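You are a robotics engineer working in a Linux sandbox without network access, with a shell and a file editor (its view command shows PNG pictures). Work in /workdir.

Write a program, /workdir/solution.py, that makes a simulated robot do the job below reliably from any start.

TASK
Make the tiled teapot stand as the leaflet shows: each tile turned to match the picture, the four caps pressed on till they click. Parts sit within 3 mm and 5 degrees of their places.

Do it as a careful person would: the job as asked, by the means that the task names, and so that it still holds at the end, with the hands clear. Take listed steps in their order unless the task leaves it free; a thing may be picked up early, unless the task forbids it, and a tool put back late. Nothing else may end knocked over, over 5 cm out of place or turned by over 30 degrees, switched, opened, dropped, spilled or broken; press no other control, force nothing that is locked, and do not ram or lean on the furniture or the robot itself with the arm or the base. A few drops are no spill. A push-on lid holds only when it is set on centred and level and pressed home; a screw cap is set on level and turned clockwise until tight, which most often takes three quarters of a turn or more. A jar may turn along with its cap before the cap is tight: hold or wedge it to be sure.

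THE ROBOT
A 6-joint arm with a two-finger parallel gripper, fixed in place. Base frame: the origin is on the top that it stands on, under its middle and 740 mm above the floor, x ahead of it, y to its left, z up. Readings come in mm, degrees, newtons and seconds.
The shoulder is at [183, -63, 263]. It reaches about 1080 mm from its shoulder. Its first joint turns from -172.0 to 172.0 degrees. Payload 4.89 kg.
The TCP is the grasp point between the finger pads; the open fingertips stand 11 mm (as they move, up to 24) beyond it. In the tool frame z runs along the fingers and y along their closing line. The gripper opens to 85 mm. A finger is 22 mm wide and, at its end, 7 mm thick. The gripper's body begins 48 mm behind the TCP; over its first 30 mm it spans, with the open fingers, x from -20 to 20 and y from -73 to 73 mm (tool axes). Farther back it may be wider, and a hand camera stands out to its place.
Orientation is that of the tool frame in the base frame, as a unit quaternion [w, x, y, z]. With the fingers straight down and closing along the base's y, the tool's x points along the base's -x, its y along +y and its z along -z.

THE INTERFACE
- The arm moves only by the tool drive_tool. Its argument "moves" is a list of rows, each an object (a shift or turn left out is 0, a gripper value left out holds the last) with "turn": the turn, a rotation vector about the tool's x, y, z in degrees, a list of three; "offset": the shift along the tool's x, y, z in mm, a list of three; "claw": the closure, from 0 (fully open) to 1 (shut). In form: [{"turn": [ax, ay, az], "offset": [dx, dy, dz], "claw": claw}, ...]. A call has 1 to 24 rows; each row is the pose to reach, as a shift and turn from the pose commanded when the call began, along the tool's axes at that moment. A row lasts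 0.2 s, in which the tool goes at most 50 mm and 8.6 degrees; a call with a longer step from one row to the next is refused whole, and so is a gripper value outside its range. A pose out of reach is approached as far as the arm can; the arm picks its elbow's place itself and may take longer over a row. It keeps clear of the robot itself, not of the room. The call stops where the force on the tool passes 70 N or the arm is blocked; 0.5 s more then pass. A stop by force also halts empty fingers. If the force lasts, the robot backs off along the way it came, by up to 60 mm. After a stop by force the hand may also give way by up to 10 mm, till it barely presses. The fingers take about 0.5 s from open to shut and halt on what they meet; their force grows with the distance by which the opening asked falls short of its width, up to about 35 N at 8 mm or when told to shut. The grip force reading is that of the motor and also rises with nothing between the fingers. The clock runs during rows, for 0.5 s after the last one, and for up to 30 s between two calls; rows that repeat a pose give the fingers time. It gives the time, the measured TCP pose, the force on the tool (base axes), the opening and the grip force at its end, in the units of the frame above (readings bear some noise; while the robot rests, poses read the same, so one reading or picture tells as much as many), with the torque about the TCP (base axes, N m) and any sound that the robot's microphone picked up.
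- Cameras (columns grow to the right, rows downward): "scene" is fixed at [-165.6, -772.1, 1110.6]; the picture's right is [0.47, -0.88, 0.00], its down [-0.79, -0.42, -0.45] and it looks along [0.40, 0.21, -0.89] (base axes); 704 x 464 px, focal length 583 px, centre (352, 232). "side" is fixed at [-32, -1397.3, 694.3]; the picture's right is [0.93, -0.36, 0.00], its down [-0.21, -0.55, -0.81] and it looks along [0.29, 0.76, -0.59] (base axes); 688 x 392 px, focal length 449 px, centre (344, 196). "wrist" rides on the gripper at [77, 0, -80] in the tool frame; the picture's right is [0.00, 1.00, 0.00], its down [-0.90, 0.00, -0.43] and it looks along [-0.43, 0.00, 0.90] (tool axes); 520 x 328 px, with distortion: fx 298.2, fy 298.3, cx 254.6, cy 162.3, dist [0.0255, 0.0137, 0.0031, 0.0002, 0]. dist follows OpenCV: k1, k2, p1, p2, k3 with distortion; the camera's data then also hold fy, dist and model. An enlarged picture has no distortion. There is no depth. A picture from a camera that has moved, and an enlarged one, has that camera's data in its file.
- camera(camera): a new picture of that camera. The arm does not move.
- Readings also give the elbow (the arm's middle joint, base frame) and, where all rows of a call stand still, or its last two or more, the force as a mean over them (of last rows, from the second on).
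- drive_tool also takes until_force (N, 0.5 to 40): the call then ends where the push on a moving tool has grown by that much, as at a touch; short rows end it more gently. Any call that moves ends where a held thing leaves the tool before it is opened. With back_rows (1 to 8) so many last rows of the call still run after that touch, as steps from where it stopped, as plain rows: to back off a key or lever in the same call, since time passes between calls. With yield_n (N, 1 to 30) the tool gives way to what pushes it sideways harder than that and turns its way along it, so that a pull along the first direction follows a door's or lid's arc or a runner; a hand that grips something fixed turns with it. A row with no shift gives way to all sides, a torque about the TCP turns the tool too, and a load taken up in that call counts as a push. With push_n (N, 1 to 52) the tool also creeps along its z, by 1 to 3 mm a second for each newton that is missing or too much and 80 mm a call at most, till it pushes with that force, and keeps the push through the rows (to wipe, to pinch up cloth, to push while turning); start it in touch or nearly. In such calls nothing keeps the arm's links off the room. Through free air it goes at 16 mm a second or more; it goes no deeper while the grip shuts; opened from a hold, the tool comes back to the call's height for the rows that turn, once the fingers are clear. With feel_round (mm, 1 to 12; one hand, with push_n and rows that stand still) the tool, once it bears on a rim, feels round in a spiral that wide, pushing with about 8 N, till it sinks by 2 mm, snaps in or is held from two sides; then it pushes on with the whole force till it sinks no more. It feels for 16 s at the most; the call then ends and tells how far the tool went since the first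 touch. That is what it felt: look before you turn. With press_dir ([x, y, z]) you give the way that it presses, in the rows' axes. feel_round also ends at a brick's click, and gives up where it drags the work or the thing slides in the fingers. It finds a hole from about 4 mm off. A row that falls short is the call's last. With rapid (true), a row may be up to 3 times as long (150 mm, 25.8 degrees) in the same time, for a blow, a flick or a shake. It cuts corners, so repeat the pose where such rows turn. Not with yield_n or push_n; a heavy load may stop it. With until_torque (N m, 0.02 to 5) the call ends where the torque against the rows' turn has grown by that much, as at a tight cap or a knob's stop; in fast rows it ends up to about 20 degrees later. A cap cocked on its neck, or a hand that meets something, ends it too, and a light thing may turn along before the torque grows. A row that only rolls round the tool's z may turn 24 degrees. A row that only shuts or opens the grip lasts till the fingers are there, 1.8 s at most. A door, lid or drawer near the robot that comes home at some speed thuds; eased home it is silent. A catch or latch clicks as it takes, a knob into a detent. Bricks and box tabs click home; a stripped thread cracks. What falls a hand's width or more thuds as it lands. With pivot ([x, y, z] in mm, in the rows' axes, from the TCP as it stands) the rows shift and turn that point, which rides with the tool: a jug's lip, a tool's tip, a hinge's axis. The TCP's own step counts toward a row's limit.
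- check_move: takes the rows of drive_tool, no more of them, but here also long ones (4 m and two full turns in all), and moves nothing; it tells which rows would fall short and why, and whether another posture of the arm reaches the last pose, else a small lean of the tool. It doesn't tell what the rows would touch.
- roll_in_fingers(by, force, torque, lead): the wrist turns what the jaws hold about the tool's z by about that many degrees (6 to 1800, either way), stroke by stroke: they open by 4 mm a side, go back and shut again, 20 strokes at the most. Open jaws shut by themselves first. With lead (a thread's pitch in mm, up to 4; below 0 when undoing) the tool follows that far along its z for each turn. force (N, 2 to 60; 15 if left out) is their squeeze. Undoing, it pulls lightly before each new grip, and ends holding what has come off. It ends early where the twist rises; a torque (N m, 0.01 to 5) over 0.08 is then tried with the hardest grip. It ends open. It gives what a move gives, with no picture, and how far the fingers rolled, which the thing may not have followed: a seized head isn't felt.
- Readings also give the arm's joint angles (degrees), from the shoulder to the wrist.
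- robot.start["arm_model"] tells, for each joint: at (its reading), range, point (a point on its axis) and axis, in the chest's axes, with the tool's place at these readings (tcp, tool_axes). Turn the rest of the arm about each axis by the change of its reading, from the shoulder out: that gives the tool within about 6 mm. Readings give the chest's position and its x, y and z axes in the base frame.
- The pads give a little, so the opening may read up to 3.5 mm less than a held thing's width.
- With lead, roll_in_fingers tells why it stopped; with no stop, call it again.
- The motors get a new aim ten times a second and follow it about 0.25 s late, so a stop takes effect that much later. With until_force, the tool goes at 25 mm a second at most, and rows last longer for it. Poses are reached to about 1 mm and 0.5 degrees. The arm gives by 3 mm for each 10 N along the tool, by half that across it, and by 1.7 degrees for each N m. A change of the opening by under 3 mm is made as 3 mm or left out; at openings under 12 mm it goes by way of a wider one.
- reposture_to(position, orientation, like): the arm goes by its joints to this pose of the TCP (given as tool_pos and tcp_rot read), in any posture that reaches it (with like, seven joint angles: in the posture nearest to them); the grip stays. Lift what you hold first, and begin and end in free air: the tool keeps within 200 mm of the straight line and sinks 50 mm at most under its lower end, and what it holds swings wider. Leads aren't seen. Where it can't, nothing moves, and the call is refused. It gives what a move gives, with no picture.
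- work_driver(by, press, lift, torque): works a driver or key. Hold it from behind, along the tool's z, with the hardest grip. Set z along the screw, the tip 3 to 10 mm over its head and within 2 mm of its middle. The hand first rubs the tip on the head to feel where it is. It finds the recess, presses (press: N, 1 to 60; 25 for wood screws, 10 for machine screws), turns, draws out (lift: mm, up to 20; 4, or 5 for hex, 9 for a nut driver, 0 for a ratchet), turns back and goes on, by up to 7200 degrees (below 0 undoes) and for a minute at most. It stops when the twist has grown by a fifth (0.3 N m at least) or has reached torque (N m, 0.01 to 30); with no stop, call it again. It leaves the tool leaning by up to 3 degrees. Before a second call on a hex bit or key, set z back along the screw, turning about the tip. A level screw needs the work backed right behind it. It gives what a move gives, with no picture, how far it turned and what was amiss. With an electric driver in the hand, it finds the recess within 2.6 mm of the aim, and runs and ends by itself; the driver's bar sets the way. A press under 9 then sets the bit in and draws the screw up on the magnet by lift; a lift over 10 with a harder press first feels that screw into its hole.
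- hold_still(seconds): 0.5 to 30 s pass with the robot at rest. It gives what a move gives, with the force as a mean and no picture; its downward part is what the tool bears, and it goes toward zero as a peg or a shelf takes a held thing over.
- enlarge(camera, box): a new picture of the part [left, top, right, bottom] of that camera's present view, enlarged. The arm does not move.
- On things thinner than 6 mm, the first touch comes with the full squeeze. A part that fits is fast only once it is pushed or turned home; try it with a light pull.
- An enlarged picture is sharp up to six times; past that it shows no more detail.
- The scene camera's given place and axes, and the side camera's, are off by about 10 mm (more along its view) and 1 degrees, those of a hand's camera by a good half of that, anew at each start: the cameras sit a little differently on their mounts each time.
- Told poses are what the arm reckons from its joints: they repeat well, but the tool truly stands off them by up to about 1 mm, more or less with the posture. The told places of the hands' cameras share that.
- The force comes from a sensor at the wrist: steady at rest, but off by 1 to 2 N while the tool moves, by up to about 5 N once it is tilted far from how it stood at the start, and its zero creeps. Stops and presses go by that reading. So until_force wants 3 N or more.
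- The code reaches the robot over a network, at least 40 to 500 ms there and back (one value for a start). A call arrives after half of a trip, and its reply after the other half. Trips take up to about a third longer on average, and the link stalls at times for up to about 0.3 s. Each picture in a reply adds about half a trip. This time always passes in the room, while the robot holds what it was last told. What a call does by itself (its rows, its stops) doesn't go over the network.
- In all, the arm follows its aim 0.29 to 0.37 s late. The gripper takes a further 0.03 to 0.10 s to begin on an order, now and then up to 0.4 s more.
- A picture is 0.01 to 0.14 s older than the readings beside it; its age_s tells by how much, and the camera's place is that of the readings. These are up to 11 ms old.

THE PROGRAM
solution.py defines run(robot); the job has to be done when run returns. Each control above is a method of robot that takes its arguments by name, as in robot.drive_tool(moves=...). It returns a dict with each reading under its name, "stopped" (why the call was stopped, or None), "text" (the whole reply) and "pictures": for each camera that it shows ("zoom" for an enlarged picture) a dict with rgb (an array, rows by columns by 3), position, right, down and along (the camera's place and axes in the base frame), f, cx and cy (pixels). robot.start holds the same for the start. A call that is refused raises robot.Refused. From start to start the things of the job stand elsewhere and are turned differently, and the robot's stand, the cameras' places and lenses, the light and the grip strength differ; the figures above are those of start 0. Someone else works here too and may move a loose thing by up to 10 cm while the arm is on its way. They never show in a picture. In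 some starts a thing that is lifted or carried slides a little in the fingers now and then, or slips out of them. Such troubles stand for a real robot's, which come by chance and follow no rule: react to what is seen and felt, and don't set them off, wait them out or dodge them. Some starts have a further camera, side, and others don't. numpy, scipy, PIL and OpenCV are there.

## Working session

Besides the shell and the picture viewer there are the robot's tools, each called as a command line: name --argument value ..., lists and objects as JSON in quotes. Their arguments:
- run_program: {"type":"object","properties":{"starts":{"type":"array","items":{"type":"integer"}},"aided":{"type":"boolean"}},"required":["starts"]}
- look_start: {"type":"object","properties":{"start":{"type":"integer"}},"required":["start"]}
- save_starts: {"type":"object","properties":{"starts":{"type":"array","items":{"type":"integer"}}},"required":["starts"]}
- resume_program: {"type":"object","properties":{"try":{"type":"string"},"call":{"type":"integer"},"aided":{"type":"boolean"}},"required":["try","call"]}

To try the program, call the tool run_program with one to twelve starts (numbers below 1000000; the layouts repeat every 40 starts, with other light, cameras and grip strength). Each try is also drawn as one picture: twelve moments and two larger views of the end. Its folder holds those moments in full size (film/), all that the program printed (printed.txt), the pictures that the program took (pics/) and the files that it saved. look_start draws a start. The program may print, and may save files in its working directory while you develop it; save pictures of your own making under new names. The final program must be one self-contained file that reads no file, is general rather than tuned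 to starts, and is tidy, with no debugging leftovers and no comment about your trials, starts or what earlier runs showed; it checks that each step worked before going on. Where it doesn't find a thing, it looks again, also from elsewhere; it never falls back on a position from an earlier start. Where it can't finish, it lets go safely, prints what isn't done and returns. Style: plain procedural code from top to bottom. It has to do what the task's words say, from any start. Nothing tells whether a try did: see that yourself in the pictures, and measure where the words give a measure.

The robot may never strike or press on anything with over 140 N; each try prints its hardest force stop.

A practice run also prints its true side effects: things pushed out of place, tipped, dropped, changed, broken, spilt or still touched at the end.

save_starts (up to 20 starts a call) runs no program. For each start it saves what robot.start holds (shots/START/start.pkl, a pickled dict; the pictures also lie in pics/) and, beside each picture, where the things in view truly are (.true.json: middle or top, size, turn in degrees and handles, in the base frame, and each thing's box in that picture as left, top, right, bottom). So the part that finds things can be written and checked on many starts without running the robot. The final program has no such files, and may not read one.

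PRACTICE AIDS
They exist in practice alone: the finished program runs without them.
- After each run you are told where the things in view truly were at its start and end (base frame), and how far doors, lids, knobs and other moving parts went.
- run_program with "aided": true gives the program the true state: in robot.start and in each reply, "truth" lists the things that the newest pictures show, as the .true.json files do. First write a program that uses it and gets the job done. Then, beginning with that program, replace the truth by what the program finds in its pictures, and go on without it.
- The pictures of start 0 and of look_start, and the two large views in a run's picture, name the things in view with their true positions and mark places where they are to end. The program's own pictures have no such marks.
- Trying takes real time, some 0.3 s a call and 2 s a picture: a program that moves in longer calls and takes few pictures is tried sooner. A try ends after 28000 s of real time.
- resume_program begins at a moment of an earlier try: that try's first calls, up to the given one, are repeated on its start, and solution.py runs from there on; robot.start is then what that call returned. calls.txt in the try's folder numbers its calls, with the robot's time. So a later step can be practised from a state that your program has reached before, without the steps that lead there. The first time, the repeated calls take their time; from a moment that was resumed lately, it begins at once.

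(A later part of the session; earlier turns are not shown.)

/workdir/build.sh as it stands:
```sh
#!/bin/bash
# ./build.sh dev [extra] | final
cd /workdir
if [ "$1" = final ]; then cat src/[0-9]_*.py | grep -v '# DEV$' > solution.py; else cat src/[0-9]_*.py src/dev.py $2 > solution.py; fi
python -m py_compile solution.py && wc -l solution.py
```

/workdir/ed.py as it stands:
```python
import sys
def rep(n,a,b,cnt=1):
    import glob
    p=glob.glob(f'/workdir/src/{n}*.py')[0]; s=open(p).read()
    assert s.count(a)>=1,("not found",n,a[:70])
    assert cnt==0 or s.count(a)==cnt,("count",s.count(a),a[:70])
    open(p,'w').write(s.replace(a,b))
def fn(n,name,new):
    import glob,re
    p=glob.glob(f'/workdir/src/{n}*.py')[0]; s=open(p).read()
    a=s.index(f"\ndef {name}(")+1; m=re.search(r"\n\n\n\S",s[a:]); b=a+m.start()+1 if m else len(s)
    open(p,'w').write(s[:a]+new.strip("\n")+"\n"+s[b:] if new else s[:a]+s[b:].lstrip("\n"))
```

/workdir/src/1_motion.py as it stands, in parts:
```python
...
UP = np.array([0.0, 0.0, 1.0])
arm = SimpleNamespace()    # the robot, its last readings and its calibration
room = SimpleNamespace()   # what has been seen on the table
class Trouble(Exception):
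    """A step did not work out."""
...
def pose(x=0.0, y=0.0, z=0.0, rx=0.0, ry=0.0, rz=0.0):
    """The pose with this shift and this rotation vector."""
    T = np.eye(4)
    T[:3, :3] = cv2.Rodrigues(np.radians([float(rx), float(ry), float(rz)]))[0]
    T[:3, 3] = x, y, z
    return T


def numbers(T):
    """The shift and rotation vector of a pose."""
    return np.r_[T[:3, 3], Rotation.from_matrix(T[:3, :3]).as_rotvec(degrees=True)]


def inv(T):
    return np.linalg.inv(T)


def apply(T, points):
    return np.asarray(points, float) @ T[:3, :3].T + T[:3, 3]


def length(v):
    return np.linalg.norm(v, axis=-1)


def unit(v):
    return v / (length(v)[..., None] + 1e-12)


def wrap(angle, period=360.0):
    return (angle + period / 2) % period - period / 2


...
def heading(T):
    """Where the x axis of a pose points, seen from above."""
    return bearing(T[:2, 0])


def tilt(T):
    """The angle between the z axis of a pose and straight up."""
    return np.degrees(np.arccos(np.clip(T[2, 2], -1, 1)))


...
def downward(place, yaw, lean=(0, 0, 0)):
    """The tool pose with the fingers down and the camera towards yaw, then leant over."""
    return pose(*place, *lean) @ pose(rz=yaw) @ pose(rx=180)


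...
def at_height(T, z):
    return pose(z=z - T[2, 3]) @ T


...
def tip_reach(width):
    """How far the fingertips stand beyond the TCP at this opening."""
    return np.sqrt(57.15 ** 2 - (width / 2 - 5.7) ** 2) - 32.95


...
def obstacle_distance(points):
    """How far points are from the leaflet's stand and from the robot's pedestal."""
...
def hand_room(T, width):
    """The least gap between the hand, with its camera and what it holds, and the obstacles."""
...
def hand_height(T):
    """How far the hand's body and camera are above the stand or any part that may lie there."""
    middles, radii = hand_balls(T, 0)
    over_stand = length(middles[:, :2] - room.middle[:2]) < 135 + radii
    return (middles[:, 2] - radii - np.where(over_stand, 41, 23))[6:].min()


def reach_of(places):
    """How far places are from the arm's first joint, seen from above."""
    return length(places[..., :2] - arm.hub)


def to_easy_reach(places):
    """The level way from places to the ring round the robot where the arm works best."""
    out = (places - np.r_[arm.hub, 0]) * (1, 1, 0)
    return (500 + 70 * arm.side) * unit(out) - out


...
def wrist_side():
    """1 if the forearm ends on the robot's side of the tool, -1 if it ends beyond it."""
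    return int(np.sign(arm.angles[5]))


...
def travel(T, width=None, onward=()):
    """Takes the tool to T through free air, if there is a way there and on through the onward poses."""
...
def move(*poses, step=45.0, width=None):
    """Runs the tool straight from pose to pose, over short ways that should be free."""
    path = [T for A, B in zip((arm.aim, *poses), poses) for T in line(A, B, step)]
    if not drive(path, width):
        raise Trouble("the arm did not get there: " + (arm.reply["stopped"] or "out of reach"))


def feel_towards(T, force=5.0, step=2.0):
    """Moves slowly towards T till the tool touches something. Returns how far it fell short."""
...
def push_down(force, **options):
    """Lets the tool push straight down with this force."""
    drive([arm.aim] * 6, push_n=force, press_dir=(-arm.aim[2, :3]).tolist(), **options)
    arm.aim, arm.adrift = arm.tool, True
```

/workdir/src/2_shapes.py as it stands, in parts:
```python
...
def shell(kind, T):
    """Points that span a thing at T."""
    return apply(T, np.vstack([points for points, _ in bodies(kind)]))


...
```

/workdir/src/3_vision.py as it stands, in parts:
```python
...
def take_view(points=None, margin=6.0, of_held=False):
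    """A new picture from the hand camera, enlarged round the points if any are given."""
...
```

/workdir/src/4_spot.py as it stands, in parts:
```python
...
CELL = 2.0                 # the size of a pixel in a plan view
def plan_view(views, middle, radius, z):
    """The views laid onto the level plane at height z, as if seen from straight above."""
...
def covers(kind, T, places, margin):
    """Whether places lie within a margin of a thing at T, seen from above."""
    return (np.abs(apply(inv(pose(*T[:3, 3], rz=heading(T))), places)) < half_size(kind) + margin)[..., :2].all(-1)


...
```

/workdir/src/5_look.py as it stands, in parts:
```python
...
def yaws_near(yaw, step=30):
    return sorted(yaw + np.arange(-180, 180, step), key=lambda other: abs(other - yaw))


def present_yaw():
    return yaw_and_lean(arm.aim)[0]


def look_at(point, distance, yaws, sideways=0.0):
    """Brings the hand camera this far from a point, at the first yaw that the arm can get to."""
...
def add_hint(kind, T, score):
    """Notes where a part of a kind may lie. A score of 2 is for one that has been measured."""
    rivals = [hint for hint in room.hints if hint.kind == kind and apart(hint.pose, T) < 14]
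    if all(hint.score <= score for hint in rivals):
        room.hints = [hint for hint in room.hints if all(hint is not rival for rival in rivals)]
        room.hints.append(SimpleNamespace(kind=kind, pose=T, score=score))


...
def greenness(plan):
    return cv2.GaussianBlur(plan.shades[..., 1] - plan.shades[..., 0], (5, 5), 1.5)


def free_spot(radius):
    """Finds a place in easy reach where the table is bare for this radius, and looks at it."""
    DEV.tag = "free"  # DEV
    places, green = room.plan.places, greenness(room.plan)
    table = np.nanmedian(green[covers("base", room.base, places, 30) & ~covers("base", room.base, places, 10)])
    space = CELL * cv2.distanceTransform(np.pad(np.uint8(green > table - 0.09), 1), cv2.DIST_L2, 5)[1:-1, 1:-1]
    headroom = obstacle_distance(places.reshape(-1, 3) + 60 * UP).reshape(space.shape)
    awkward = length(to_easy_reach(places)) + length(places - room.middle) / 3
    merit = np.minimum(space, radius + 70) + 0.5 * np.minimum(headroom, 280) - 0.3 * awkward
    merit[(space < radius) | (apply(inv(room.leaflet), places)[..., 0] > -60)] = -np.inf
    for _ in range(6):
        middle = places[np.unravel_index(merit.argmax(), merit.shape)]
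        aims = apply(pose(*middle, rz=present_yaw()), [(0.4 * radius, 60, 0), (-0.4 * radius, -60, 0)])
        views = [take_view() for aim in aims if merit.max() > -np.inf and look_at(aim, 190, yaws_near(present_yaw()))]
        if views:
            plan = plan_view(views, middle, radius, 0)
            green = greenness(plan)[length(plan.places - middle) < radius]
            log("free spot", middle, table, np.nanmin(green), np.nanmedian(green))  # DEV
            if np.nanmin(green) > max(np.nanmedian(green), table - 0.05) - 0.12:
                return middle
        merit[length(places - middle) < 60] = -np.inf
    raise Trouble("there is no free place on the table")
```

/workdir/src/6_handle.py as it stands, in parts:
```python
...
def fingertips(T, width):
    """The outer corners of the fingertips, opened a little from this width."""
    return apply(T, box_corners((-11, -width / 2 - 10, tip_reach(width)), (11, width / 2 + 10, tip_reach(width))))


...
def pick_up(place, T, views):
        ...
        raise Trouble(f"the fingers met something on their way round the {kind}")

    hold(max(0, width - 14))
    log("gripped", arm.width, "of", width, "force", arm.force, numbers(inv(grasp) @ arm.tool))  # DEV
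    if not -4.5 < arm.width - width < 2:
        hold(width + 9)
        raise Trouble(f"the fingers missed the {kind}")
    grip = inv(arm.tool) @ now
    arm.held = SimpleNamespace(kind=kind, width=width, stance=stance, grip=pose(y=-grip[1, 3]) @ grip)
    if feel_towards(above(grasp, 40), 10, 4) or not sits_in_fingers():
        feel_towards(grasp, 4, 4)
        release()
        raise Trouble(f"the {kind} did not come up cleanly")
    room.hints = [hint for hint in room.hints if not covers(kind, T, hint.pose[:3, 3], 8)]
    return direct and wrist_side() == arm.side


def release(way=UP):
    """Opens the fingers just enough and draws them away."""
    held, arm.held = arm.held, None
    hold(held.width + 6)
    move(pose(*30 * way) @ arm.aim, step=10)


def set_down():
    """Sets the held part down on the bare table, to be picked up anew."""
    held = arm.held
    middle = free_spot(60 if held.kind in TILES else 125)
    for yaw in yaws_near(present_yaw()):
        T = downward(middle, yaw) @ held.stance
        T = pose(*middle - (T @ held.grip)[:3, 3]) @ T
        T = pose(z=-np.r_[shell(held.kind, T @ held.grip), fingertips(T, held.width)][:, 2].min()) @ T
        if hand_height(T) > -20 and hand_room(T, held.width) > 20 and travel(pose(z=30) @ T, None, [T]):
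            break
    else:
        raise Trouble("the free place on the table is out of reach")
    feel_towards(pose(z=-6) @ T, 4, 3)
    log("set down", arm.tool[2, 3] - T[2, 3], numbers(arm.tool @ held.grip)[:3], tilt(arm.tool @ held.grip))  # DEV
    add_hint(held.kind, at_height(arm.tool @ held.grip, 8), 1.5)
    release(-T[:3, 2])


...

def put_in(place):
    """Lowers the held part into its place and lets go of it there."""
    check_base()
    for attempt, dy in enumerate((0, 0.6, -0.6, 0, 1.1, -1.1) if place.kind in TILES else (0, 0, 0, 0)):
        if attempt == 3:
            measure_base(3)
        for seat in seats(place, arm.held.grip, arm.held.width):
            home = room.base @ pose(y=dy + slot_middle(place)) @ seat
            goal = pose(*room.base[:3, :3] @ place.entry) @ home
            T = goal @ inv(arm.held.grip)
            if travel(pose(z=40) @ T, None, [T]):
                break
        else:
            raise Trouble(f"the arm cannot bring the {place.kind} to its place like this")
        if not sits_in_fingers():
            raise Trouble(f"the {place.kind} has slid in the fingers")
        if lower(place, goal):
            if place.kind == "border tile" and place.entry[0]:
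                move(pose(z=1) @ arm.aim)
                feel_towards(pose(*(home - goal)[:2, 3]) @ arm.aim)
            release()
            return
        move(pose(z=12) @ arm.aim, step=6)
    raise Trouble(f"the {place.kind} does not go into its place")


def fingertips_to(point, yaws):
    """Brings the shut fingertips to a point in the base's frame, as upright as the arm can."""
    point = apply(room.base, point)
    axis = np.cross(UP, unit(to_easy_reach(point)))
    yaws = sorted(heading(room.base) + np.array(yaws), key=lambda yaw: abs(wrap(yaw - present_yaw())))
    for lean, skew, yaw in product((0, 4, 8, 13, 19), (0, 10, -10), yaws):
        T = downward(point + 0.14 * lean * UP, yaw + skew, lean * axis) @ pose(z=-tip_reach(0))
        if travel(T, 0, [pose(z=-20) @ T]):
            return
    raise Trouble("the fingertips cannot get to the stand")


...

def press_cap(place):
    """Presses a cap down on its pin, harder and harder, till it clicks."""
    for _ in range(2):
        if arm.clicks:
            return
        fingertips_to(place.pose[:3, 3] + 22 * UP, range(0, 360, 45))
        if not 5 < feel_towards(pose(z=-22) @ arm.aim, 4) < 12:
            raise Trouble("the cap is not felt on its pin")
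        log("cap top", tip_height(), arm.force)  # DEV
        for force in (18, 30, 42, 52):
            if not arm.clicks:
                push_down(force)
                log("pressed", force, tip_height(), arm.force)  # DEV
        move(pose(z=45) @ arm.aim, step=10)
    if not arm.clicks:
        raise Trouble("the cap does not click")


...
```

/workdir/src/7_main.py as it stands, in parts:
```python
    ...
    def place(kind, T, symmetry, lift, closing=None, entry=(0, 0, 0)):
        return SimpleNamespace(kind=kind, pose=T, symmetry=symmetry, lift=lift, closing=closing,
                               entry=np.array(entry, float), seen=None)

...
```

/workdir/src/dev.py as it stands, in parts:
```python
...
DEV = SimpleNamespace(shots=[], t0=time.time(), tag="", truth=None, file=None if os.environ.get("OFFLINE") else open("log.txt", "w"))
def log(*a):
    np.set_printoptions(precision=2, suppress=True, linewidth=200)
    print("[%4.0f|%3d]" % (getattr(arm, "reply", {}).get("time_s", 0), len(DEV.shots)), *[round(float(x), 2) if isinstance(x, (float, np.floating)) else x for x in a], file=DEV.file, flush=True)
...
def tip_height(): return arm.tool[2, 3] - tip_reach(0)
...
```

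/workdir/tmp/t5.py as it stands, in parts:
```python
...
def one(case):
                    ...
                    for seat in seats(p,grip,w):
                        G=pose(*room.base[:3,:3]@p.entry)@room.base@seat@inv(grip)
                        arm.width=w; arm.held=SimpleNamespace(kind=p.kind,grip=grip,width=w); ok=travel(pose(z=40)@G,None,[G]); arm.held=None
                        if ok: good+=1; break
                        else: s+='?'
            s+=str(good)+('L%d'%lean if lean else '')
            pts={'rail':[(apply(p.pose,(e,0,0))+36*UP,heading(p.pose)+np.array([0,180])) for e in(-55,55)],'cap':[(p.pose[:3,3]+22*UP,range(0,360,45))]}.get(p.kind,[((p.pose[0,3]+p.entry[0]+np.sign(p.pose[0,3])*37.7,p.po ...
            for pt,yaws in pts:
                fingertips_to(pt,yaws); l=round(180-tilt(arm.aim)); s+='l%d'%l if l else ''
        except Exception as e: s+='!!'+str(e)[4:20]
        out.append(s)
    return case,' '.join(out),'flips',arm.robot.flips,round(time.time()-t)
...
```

View /workdir/tmp/a.png

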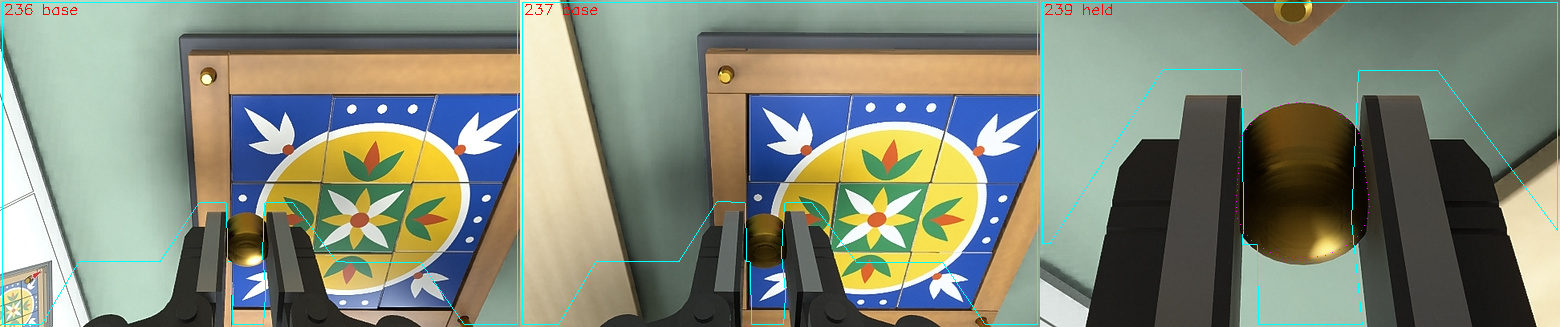

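```bash
cd /workdir && python - <<'E'
from ed import *
fn(5, "free_spot", '''def free_spots(radius):
    """Places in easy reach where the table is bare for this radius, the best first, each looked at anew."""
    places, green = room.plan.places, greenness(room.plan)
    table = np.nanmedian(green[covers("base", room.base, places, 30) & ~covers("base", room.base, places, 10)])
    space = CELL * cv2.distanceTransform(np.pad(np.uint8(green > table - 0.09), 1), cv2.DIST_L2, 5)[1:-1, 1:-1]
    headroom = obstacle_distance(places.reshape(-1, 3) + 60 * UP).reshape(space.shape)
    awkward = length(to_easy_reach(places)) + length(places - room.middle) / 3
    merit = np.minimum(space, max(160, radius + 70)) + 0.5 * np.minimum(headroom, 280) - 0.3 * awkward
    merit[(space < radius) | (apply(inv(room.leaflet), places)[..., 0] > -60)] = -np.inf
    merit[(reach_of(places) < 320) | (reach_of(places) > (850 if wrist_side() > 0 else 580))] = -np.inf
    for _ in range(8):
        if merit.max() == -np.inf:
            return
        DEV.tag = "free"  # DEV
        middle = places[np.unravel_index(merit.argmax(), merit.shape)]
        merit[length(places - middle) < 60] = -np.inf
        aims = apply(pose(*middle, rz=present_yaw()), [(0.4 * radius, 60, 0), (-0.4 * radius, -60, 0)])
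        views = [take_view() for aim in aims if look_at(aim, 190, yaws_near(present_yaw()))]
        if views:
            plan = plan_view(views, middle, radius, 0)
            green = greenness(plan)[length(plan.places - middle) < radius]
            log("free spot", middle, table, np.nanmin(green), np.nanmedian(green))  # DEV
            if np.nanmin(green) > max(np.nanmedian(green), table - 0.05) - 0.12:
                yield middle
''')
fn(6, "set_down", '''def resting_poses(held):
    """Tool poses that set a held part down on the bare table; the last one puts it back where it lay."""
    for middle in free_spots(125 if held.kind == "rail" else 60):
        for yaw in yaws_near(present_yaw()):
            T = downward(middle, yaw) @ held.stance
            T = pose(*middle - (T @ held.grip)[:3, 3]) @ T
            T = pose(z=-np.r_[shell(held.kind, T @ held.grip), fingertips(T, held.width)][:, 2].min()) @ T
            if hand_height(T) > -20 and hand_room(T, held.width) > 20:
                yield T
    yield held.grasp


def set_down():
    """Sets the held part down, to be picked up anew."""
    held = arm.held
    T = next((T for T in resting_poses(held) if travel(pose(z=30) @ T, None, [T])), None)
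    if T is None:
        raise Trouble(f"there is nowhere to set the {held.kind} down")
    feel_towards(pose(z=-6) @ T, 4, 3)
    log("set down", arm.tool[2, 3] - T[2, 3], numbers(arm.tool @ held.grip)[:3], tilt(arm.tool @ held.grip))  # DEV
    add_hint(held.kind, at_height(arm.tool @ held.grip, 8), 1.5)
    release(-T[:3, 2])
''')
rep(6, "stance=stance, grip=", "grasp=grasp, stance=stance, grip=")
rep(6, '''                feel_towards(pose(*(home - goal)[:2, 3]) @ arm.aim)
            release()''', '''                feel_towards(pose(*(home - goal)[:2, 3]) @ arm.aim)
            if place.kind == "cap":
                push_till_click(18, 30, 42)
            release()''')
rep(6, '''def put_in(place):''', '''def push_till_click(*forces):
    """Pushes down on a cap, harder and harder, till it clicks; then eases off."""
    for force in forces:
        if not arm.clicks:
            push_down(force)
            log("pressed", force, tip_height(), arm.force, arm.width)  # DEV
    push_down(6)
    log("eased", tip_height(), arm.force, arm.width, (arm.tool @ arm.held.grip)[2, 3] if arm.held else "")  # DEV


def put_in(place):''')
fn(6, "press_cap", '''def press_cap(place):
    """Presses a cap home with the shut fingertips, unless it has clicked already."""
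    for _ in range(2):
        if arm.clicks:
            return
        fingertips_to(place.pose[:3, 3] + 22 * UP, range(0, 360, 45))
        if not 5 < feel_towards(pose(z=-22) @ arm.aim, 4) < 12:
            raise Trouble("the cap is not felt on its pin")
        log("cap top", tip_height(), arm.force)  # DEV
        push_till_click(30, 42, 52)
        move(pose(z=25) @ arm.aim, step=10)
    if not arm.clicks:
        raise Trouble("the cap does not click")
''')
fn(6, "fingertips_to", '''def fingertips_to(point, yaws):
    """Brings the shut fingertips to a point in the base's frame, as upright as the arm can."""
    point = apply(room.base, point)
    axes = np.cross(UP, [unit(to_easy_reach(point)), -room.leaflet[:3, 0]])
    yaws = sorted(heading(room.base) + np.array(yaws), key=lambda yaw: abs(wrap(yaw - present_yaw())))
    for lean, axis, skew, yaw in product((0, 4, 8, 13, 19), axes, (0, 10, -10), yaws):
        T = downward(point + 0.14 * lean * UP, yaw + skew, lean * axis) @ pose(z=-tip_reach(0))
        if travel(T, 0, [pose(z=-20) @ T]):
            return
    raise Trouble("the fingertips cannot get to the stand")
''')
E
./build.sh dev && cat off.py && time python t5.py
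```

```text
1709 solution.py
"""offline helpers"""
import os,glob,pickle,sys,time
os.environ["OFFLINE"]="1"
for f in sorted(glob.glob('/workdir/src/[0-9]_*.py'))+['/workdir/src/dev.py']: exec(compile(open(f).read(),f,'exec'),globals())
from mont import mont
np.set_printoptions(precision=2,suppress=True,linewidth=200)
arm.clicks=0; arm.camera_fix=np.eye(4); room.leaflet=None
def load(run):
    S=pickle.load(open(sorted(glob.glob('/workdir/runs/'+run+'/shots.pkl'))[0],'rb')); V=[]
    for s in S:
        if 'rgb' not in s: s['rgb']=cv2.imdecode(s['jpg'],1)[:,:,::-1]
        arm.camera_fix=s['fix'] if s.get('fix') is not None else np.eye(4); arm.tool=s['T']; arm.width=s.get('width',s.get('grip',85))
        v=as_view(s); v.tag=s.get('tag'); v.truth=s.get('truth'); v.T=s['T']; v.fix=s.get('fix'); v.width=arm.width; v.extra=s.get('extra'); V.append(v)
    return V
def bgr(v,shade=True):
    im=v.rgb[:,:,::-1].astype(np.uint8).copy()
    if shade:
        c,_=cv2.findContours(v.clear,cv2.RETR_LIST,cv2.CHAIN_APPROX_SIMPLE); cv2.drawContours(im,c,-1,(255,255,0),1)
    return im
def draw(im,kind,T,v,col=(255,0,255),found=False):
    e=visible_edges(kind,T,v)
    for p in project(v,apply(T,e[:,:3]))[0]:
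        if 0<=p[0]<im.shape[1]-1 and 0<=p[1]<im.shape[0]-1: im[int(round(p[1])),int(round(p[0]))]=col
    if found:
        E=find_edges(e,T,v,0.6); m=edge_misses([E],T,np.zeros(12))
        for p,n,r in zip(E.pixels,E.outward,m): cv2.line(im,tuple(p.round().astype(int)),tuple((p-n*np.clip(r,-.6,.6)*40).round().astype(int)),(0,0,255) if abs(r)>.3 else (0,255,0),1)
    return im
def truepose(t):
    k=t['name']; k={'frame rail':'rail','corner cap':'cap','slate base':'base'}.get(k,k)
    y=t.get('yaw',0)-{'border tile':90,'corner tile':180}.get(k,0); c=list(t['centre'])
    if k=='base': c[2]=0
    return k,pose(*c,rz=y)@pose(rx=180 if t['tilt']>150 else 0)
def restore(run,call=None):
    S=pickle.load(open(f'/workdir/runs/{run}/states.pkl','rb')); a,r=pickle.loads(S[call or max(S)])
    vars(arm).update(a); vars(room).update(r); arm.hub=arm.model["point"][0][:2]; arm.side=a.get("side",1); return sorted(S)
(412, 89, 52, 165, 0) [+1 ] rai2 [-1 ] rai2 [+1 ] flo4 bor2 bor2 bor2 bor2 cor2 [-1 ] cor2 [+1 ] cor2 cor2 [-1 ] rai2 [+1 ] rai2 cap1 [-1 ] cap1 [+1 ] cap1 cap1 flips 8 4
(409, 25, 44, 165, 0) [+1 ] rai2 [-1 ] rai2 [+1 ] flo4 bor2 bor2 bor2 [-1 ] bor2 [+1 ] cor2 [-1 ] cor2 [+1 ] cor2 cor2 [-1 ] rai2 [+1 ] rai2 cap1 [-1 ] cap1 [+1 ] cap1 cap1 flips 10 5
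(406, 56, 44, 189, -75) [+1 ] rai2 [-1 ] rai2 [+1 ] flo4 bor2 bor2 bor2 [-1 ] bor2 [+1 ] cor2 [-1 ] cor2 [+1 ] cor2 cor2 [-1 ] rai2 [+1 ] rai2 cap1 [-1 ] cap1 [+1 ] cap1 cap1 flips 10 4
(329, 74, 40, 165, 0) [-1 ] rai2 rai2 flo4 bor2 bor2 [+1 20/0] bor2 [-1 ] bor2 cor2 cor2l8 cor2 [+1 20/0] cor2 [-1 ] rai2l4 rai2 [+1 20/0] cap1 [-1 ] cap2L10l4 cap1 [+1 20/0] cap1 flips 8 5
(310, 40, 40, 160, 0) [-1 ] rai2 rai2l8 flo4 bor2 bor2 bor2 bor2l4 cor2 cor1L10l13 cor1 [+1 10/0 20/0 0/-60] cor2 [-1 ] rai2L10l8 rai2 [+1 10/0 20/0 0/-60] cap1 [-1 ] cap2L20l13 cap1 [+1 10/0 20/0 0/-60] cap1 flips 6 4
(440, 150, 45, 155, 0) [+1 ] rai2 [-1 ] rai2 [+1 ] flo4 bor2 bor2 bor2 bor2 cor2 cor2 cor2 cor2 [-1 ] rai2 [+1 ] rai2 cap1 cap1 cap1 cap1 flips 4 3
(344, -571, -13, 155, 0) [+1 ] rai2 rai2 flo4 bor2 bor2 bor2 bor2 cor2 cor2 cor2 cor2 rai2 rai2 cap1 cap1 cap1 cap1 flips 0 2
(296, -555, 167, 160, 0) [+1 ] rai2 rai2 flo4 bor2 bor2 bor2 bor2 cor2l4 cor2 cor2 cor2l4 rai2 rai2 cap1 cap1 cap1 cap1 flips 0 2
real	0m14.590s
user	0m28.491s
sys	0m0.105s
```

run_program --starts '[48,3,51]' --aided true

```text
start 48: the program ran to its end; ended at 1307 s after 942 calls; force stops 0; side effects: none; picture: runs/025_start48/film.png
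truly, at the start (base frame, mm): slate base middle [275.0, -556.0, 18.0], turned 89.0 degrees; flower tile middle [308.0, -706.0, 15.0], turned -54.0 degrees; border tile middle [380.0, -926.0, 16.0], turned 178.0 degrees; corner tile middle [200.0, -840.0, 16.0], turned 88.0 degrees; border tile middle [309.0, -968.0, 16.0], turned -30.0 degrees; corner tile middle [380.0, -840.0, 16.0], turned -178.0 degrees; border tile middle [180.0, -767.0, 16.0], turned 155.0 degrees; corner tile middle [290.0, -840.0, 16.0], turned -92.0 degrees; border tile middle [162.0, -919.0, 16.0], turned -89.0 degrees; corner tile middle [380.0, -754.0, 16.0], turned 2.0 degrees; frame rail middle [340.0, -260.0, 16.0], turned 90.0 degrees; frame rail middle [288.0, -260.0, 16.0], turned 90.0 degrees; frame rail middle [231.0, -260.0, 16.0], turned 90.0 degrees; frame rail middle [179.0, -260.0, 16.0], turned 90.0 degrees; corner cap middle [439.0, -348.0, 10.0], turned 171.0 degrees; corner cap middle [537.0, -281.0, 6.0], turned -102.0 degrees
truly, at the end (base frame, mm): 
A step failed: the arm stopped on its way: stopped in row 6: the held thing left the tool; the commanded pose is now the measured one.
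A step failed: the border tile is no longer where it was seen.
A step failed: the arm stopped on its way: stopped in row 8: the held thing left the tool; the commanded pose is now the measured one.
The stand is finished.

start 3: the program ran to its end; ended at 1308 s after 911 calls; force stops 0; side effects: none; picture: runs/025_start3/film.png
truly, at the start (base frame, mm): slate base middle [296.0, -555.0, 18.0], turned 77.0 degrees; flower tile middle [239.0, -767.0, 16.0], turned -127.0 degrees; border tile middle [380.0, -920.0, 16.0], turned -178.0 degrees; corner tile middle [169.0, -837.0, 16.0], turned 178.0 degrees; border tile middle [307.0, -947.0, 16.0], turned -100.0 degrees; corner tile middle [374.0, -834.0, 16.0], turned -174.0 degrees; border tile middle [165.0, -761.0, 16.0], turned -76.0 degrees; corner tile middle [284.0, -841.0, 16.0], turned -88.0 degrees; border tile middle [156.0, -912.0, 16.0], turned -41.0 degrees; corner tile middle [367.0, -748.0, 16.0], turned 6.0 degrees; frame rail middle [336.0, -238.0, 16.0], turned 90.0 degrees; frame rail middle [284.0, -238.0, 16.0], turned 90.0 degrees; frame rail middle [227.0, -238.0, 16.0], turned 90.0 degrees; frame rail middle [175.0, -238.0, 16.0], turned 90.0 degrees; corner cap middle [416.0, -343.0, 15.0], turned 52.0 degrees; corner cap middle [502.0, -282.0, 6.0], turned 136.0 degrees
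truly, at the end (base frame, mm): slate base middle [296.0, -556.0, 18.0], turned 77.0 degrees; flower tile middle [296.0, -556.0, 21.0], turned -104.0 degrees; border tile middle [307.0, -509.0, 21.0], turned 167.0 degrees; corner tile middle [238.0, -591.0, 21.0], turned -14.0 degrees; border tile middle [285.0, -603.0, 21.0], turned -14.0 degrees; corner tile middle [354.0, -520.0, 21.0], turned 167.0 degrees; border tile middle [343.0, -567.0, 21.0], turned 76.0 degrees; corner tile middle [261.0, -497.0, 21.0], turned -103.0 degrees; border tile middle [249.0, -545.0, 21.0], turned -104.0 degrees; corner tile middle [332.0, -614.0, 21.0], turned 77.0 degrees; frame rail middle [277.0, -636.0, 21.0], turned 166.0 degrees; frame rail middle [315.0, -475.0, 21.0], turned -13.0 degrees; frame rail middle [376.0, -575.0, 21.0], turned 77.0 degrees; frame rail middle [216.0, -536.0, 21.0], turned 77.0 degrees; corner cap middle [235.0, -457.0, 35.0], turned -44.0 degrees; corner cap middle [395.0, -495.0, 35.0], turned -27.0 degrees
A step failed: the border tile did not come up cleanly.
A step failed: the rail did not come up cleanly.
The stand is finished.

start 51: the program ran to its end; ended at 1997 s after 1335 calls; force stops 0; side effects: none; picture: runs/025_start51/film.png
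truly, at the start (base frame, mm): slate base middle [406.0, 56.0, 18.0], turned -46.0 degrees; flower tile middle [316.0, 185.0, 15.0], turned -90.0 degrees; border tile middle [66.0, 245.0, 16.0], turned 43.0 degrees; corner tile middle [289.0, 360.0, 13.0], turned 123.0 degrees; border tile middle [98.0, 347.0, 14.0], turned 157.0 degrees; corner tile middle [127.0, 184.0, 16.0], turned 47.0 degrees; border tile middle [374.0, 240.0, 14.0], turned -151.0 degrees; corner tile middle [302.0, 277.0, 16.0], turned -38.0 degrees; border tile middle [174.0, 428.0, 13.0], turned 19.0 degrees; corner tile middle [233.0, 116.0, 16.0], turned -136.0 degrees; frame rail middle [566.0, -198.0, 16.0], turned -45.0 degrees; frame rail middle [603.0, -161.0, 16.0], turned -45.0 degrees; frame rail middle [643.0, -121.0, 16.0], turned -45.0 degrees; frame rail middle [680.0, -84.0, 16.0], turned -45.0 degrees; corner cap middle [366.0, -244.0, 6.0], turned 70.0 degrees; corner cap middle [408.0, -347.0, 6.0], turned 164.0 degrees
truly, at the end (base frame, mm): slate base middle [406.0, 56.0, 18.0], turned -46.0 degrees; flower tile middle [406.0, 57.0, 21.0], turned -46.0 degrees; border tile middle [373.0, 92.0, 21.0], turned -136.0 degrees; corner tile middle [474.0, 55.0, 21.0], turned 134.0 degrees; border tile middle [441.0, 90.0, 21.0], turned 134.0 degrees; corner tile middle [338.0, 58.0, 21.0], turned -46.0 degrees; border tile middle [440.0, 22.0, 21.0], turned 44.0 degrees; corner tile middle [408.0, 125.0, 21.0], turned -136.0 degrees; border tile middle [372.0, 24.0, 21.0], turned -46.0 degrees; corner tile middle [405.0, -12.0, 21.0], turned 44.0 degrees; frame rail middle [463.0, -3.0, 21.0], turned 44.0 degrees; frame rail middle [349.0, 116.0, 21.0], turned 44.0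 degrees; frame rail middle [347.0, -1.0, 21.0], turned -46.0 degrees; frame rail middle [465.0, 113.0, 21.0], turned -46.0 degrees; corner cap middle [409.0, 172.0, 35.0], turned 168.0 degrees; corner cap middle [290.0, 59.0, 35.0], turned 103.0 degrees
A step failed: the border tile is no longer where it was seen.
A step failed: the rail did not come up cleanly.
A step failed: the rail does not lie flat in its place.
A step failed: the fingers met something on their way round the rail.
The stand is finished.
```

```bash
cd /workdir; for r in 025_start48 025_start3 025_start51; do echo == $r; grep -e pressed -e eased -e 'cap top' -e heard -e TROUBLE -e 'felt round' runs/$r/log.txt | cut -c1-130 | sed 's/  */ /g'; done
```

```text
== 025_start48
[ 264| 55] TROUBLE the arm stopped on its way: stopped in row 6: the held thing left the tool; the commanded pose is now the measu
[ 504|105] TROUBLE the border tile is no longer where it was seen
[1005|197] pressed 18 30.78 [ 0.7 3. 17.2] 15.5
[1007|197] pressed 30 28.38 [-1.4 6.6 30.1] 15.5
[1009|197] pressed 42 28.28 [-1.8 10.7 41.8] 15.5
[1011|197] eased 28.48 [ 1. -0.1 4.2] 15.5 32.27
[1018|197] cap top 42.08 [-0.5 0. 1.9]
[1020|197] !! heard: snap
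[1020|197] pressed 30 40.78 [ 0. 9.1 30.5] 0.0
[1022|197] eased 40.98 [-0.2 0.7 4.5] 0.0 
[1066|205] pressed 18 33.68 [-1.4 5.1 16.8] 15.8
[1068|205] pressed 30 28.08 [-1.7 7. 30.1] 15.5
[1070|205] pressed 42 28.08 [-2.7 10.8 41.4] 15.5
[1072|205] eased 28.18 [ 0.4 -1.5 5.5] 15.5 29.61
[1080|205] cap top 42.38 [-0.2 0. 1. ]
[1082|205] !! heard: snap
[1082|205] pressed 30 40.68 [-4. 9.5 29.2] 0.0
[1084|205] eased 40.78 [-1.1 1.3 5.2] 0.0 
[1145|217] pressed 18 31.28 [-2. 3.8 16.5] 15.8
[1147|217] pressed 30 28.28 [-2. 6.5 30.9] 15.5
[1149|217] pressed 42 28.18 [-3.2 9.5 40.9] 15.5
[1151|217] eased 28.38 [ 0.4 -1. 3.4] 15.5 32.23
[1160|217] cap top 42.38 [-0.1 -0.2 0.7]
[1162|217] !! heard: snap
[1162|217] pressed 30 40.98 [-4.6 8.6 28.8] 0.0
[1164|217] eased 41.08 [-1.4 1.6 5.8] 0.0 
[1229|228] TROUBLE the arm stopped on its way: stopped in row 8: the held thing left the tool; the commanded pose is now the measu
[1276|236] !! heard: snap
[1276|236] pressed 18 31.38 [ 1. 2.2 16.4] 15.8
[1278|236] eased 31.28 [ 0.9 -1.1 5.3] 15.8 35.1
== 025_start3
[ 418| 77] TROUBLE the border tile did not come up cleanly
[ 911|168] TROUBLE the rail did not come up cleanly
[1065|195] pressed 18 28.48 [-1.1 6.4 16.7] 15.7
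[1067|195] pressed 30 28.38 [-3.1 8.5 28.6] 15.7
[1069|195] pressed 42 28.38 [-3.8 12.6 40.8] 15.7
[1071|195] eased 28.48 [-1.2 2.3 5.7] 15.7 32.07
[1080|195] cap top 42.58 [-0.7 1.4 1.4]
[1082|195] !! heard: snap
[1082|195] pressed 30 41.08 [-1.5 10.8 29.9] 0.0
[1084|195] eased 41.18 [-1.1 2.7 6.4] 0.0 
[1132|203] pressed 18 28.38 [-2.5 2.7 18.2] 15.7
[1134|203] pressed 30 28.28 [-3.9 6.9 30. ] 15.7
[1136|203] pressed 42 28.28 [-5.2 10.6 41.1] 15.7
[1138|203] eased 28.38 [-1.4 1.3 4.3] 15.7 32.4
[1146|203] cap top 42.38 [-1.1 1.3 1.9]
[1148|203] !! heard: snap
[1148|203] pressed 30 41.18 [-4.3 11. 30. ] 0.0
[1150|203] eased 41.28 [-1.4 3. 6.2] 0.0 
[1203|211] felt round [ 0.49 0.09 0.59 0.2 0.01 -0.04] F [-1.1 1.2 1.9] [-0.15, -0.14, 0.01]
[1205|211] pressed 18 28.28 [-2.7 4.9 17.2] 16.0
[1207|211] pressed 30 28.18 [-3.6 8.3 29.5] 16.0
[1209|211] pressed 42 28.08 [-5.4 11.6 41.9] 16.0
[1211|211] eased 28.28 [-1. 1.7 5. ] 16.0 32.09
[1219|211] cap top 42.38 [-1. 1.2 2.2]
[1221|211] !! heard: snap
[1221|211] pressed 30 41.18 [-4.6 9.5 27.4] 0.0
[1223|211] eased 41.28 [-1.3 2.2 6.3] 0.0 
[1269|219] pressed 18 28.38 [ 0.7 3.1 18. ] 15.7
[1271|219] pressed 30 28.28 [-2. 4.7 28.8] 15.7
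[1273|219] pressed 42 28.28 [-2.8 8.5 42.7] 15.7
[1275|219] eased 28.38 [-1.4 2.7 8. ] 15.7 31.53
[1284|219] cap top 42.38 [-1.2 1.7 2.9]
[1286|219] !! heard: snap
[1286|219] pressed 30 41.18 [-2. 8.9 29.9] 0.0
[1288|219] eased 41.28 [-1.1 2.3 5.1] 0.0 
== 025_start51
[ 631|109] TROUBLE the border tile is no longer where it was seen
[1158|196] TROUBLE the rail did not come up cleanly
[1268|206] TROUBLE the rail does not lie flat in its place
[1297|213] TROUBLE the fingers met something on their way round the rail
[1546|257] pressed 18 30.18 [ 0.4 -0.1 9.6] 15.6
[1548|257] pressed 30 28.58 [-4.3 0. 30.2] 15.6
[1550|257] pressed 42 28.48 [-7.2 -0.3 42.4] 15.6
[1552|257] eased 28.68 [-1. 0.5 7.1] 15.6 32.8
[1561|257] cap top 42.58 [0.4 0.1 1.7]
[1563|257] !! heard: snap
[1563|257] pressed 30 41.28 [-5.9 -1. 28.5] 0.0
[1565|257] eased 41.38 [-0.2 0. 4.6] 0.0 
[1642|269] pressed 18 30.98 [ 1.4 -0.7 19.1] 15.6
[1644|269] pressed 30 28.28 [ 1.9 -0.7 30.3] 15.6
[1646|269] pressed 42 28.28 [ 0. -2.4 43. ] 15.6
[1648|269] eased 28.58 [0.1 0.1 0.9] 15.6 32.44
[1656|269] cap top 42.48 [-0.3 0.1 1.5]
[1659|269] !! heard: snap
[1659|269] pressed 30 40.88 [ 1.1 -0.3 30.1] 0.0
[1661|269] eased 40.98 [ 0.3 -0.2 8.1] 0.0 
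[1753|285] !! heard: snap
[1753|285] pressed 18 28.48 [-2.6 1.3 17.8] 15.6
[1755|285] eased 28.48 [-0.1 -0.1 5. ] 15.6 32.78
[1970|322] pressed 18 31.38 [-4.3 0.9 17.6] 15.9
[1972|322] !! heard: snap
[1972|322] pressed 30 28.48 [-7.7 1.2 29.8] 15.9
[1974|322] eased 28.48 [-1.2 0.3 4.7] 15.9 33.02
```

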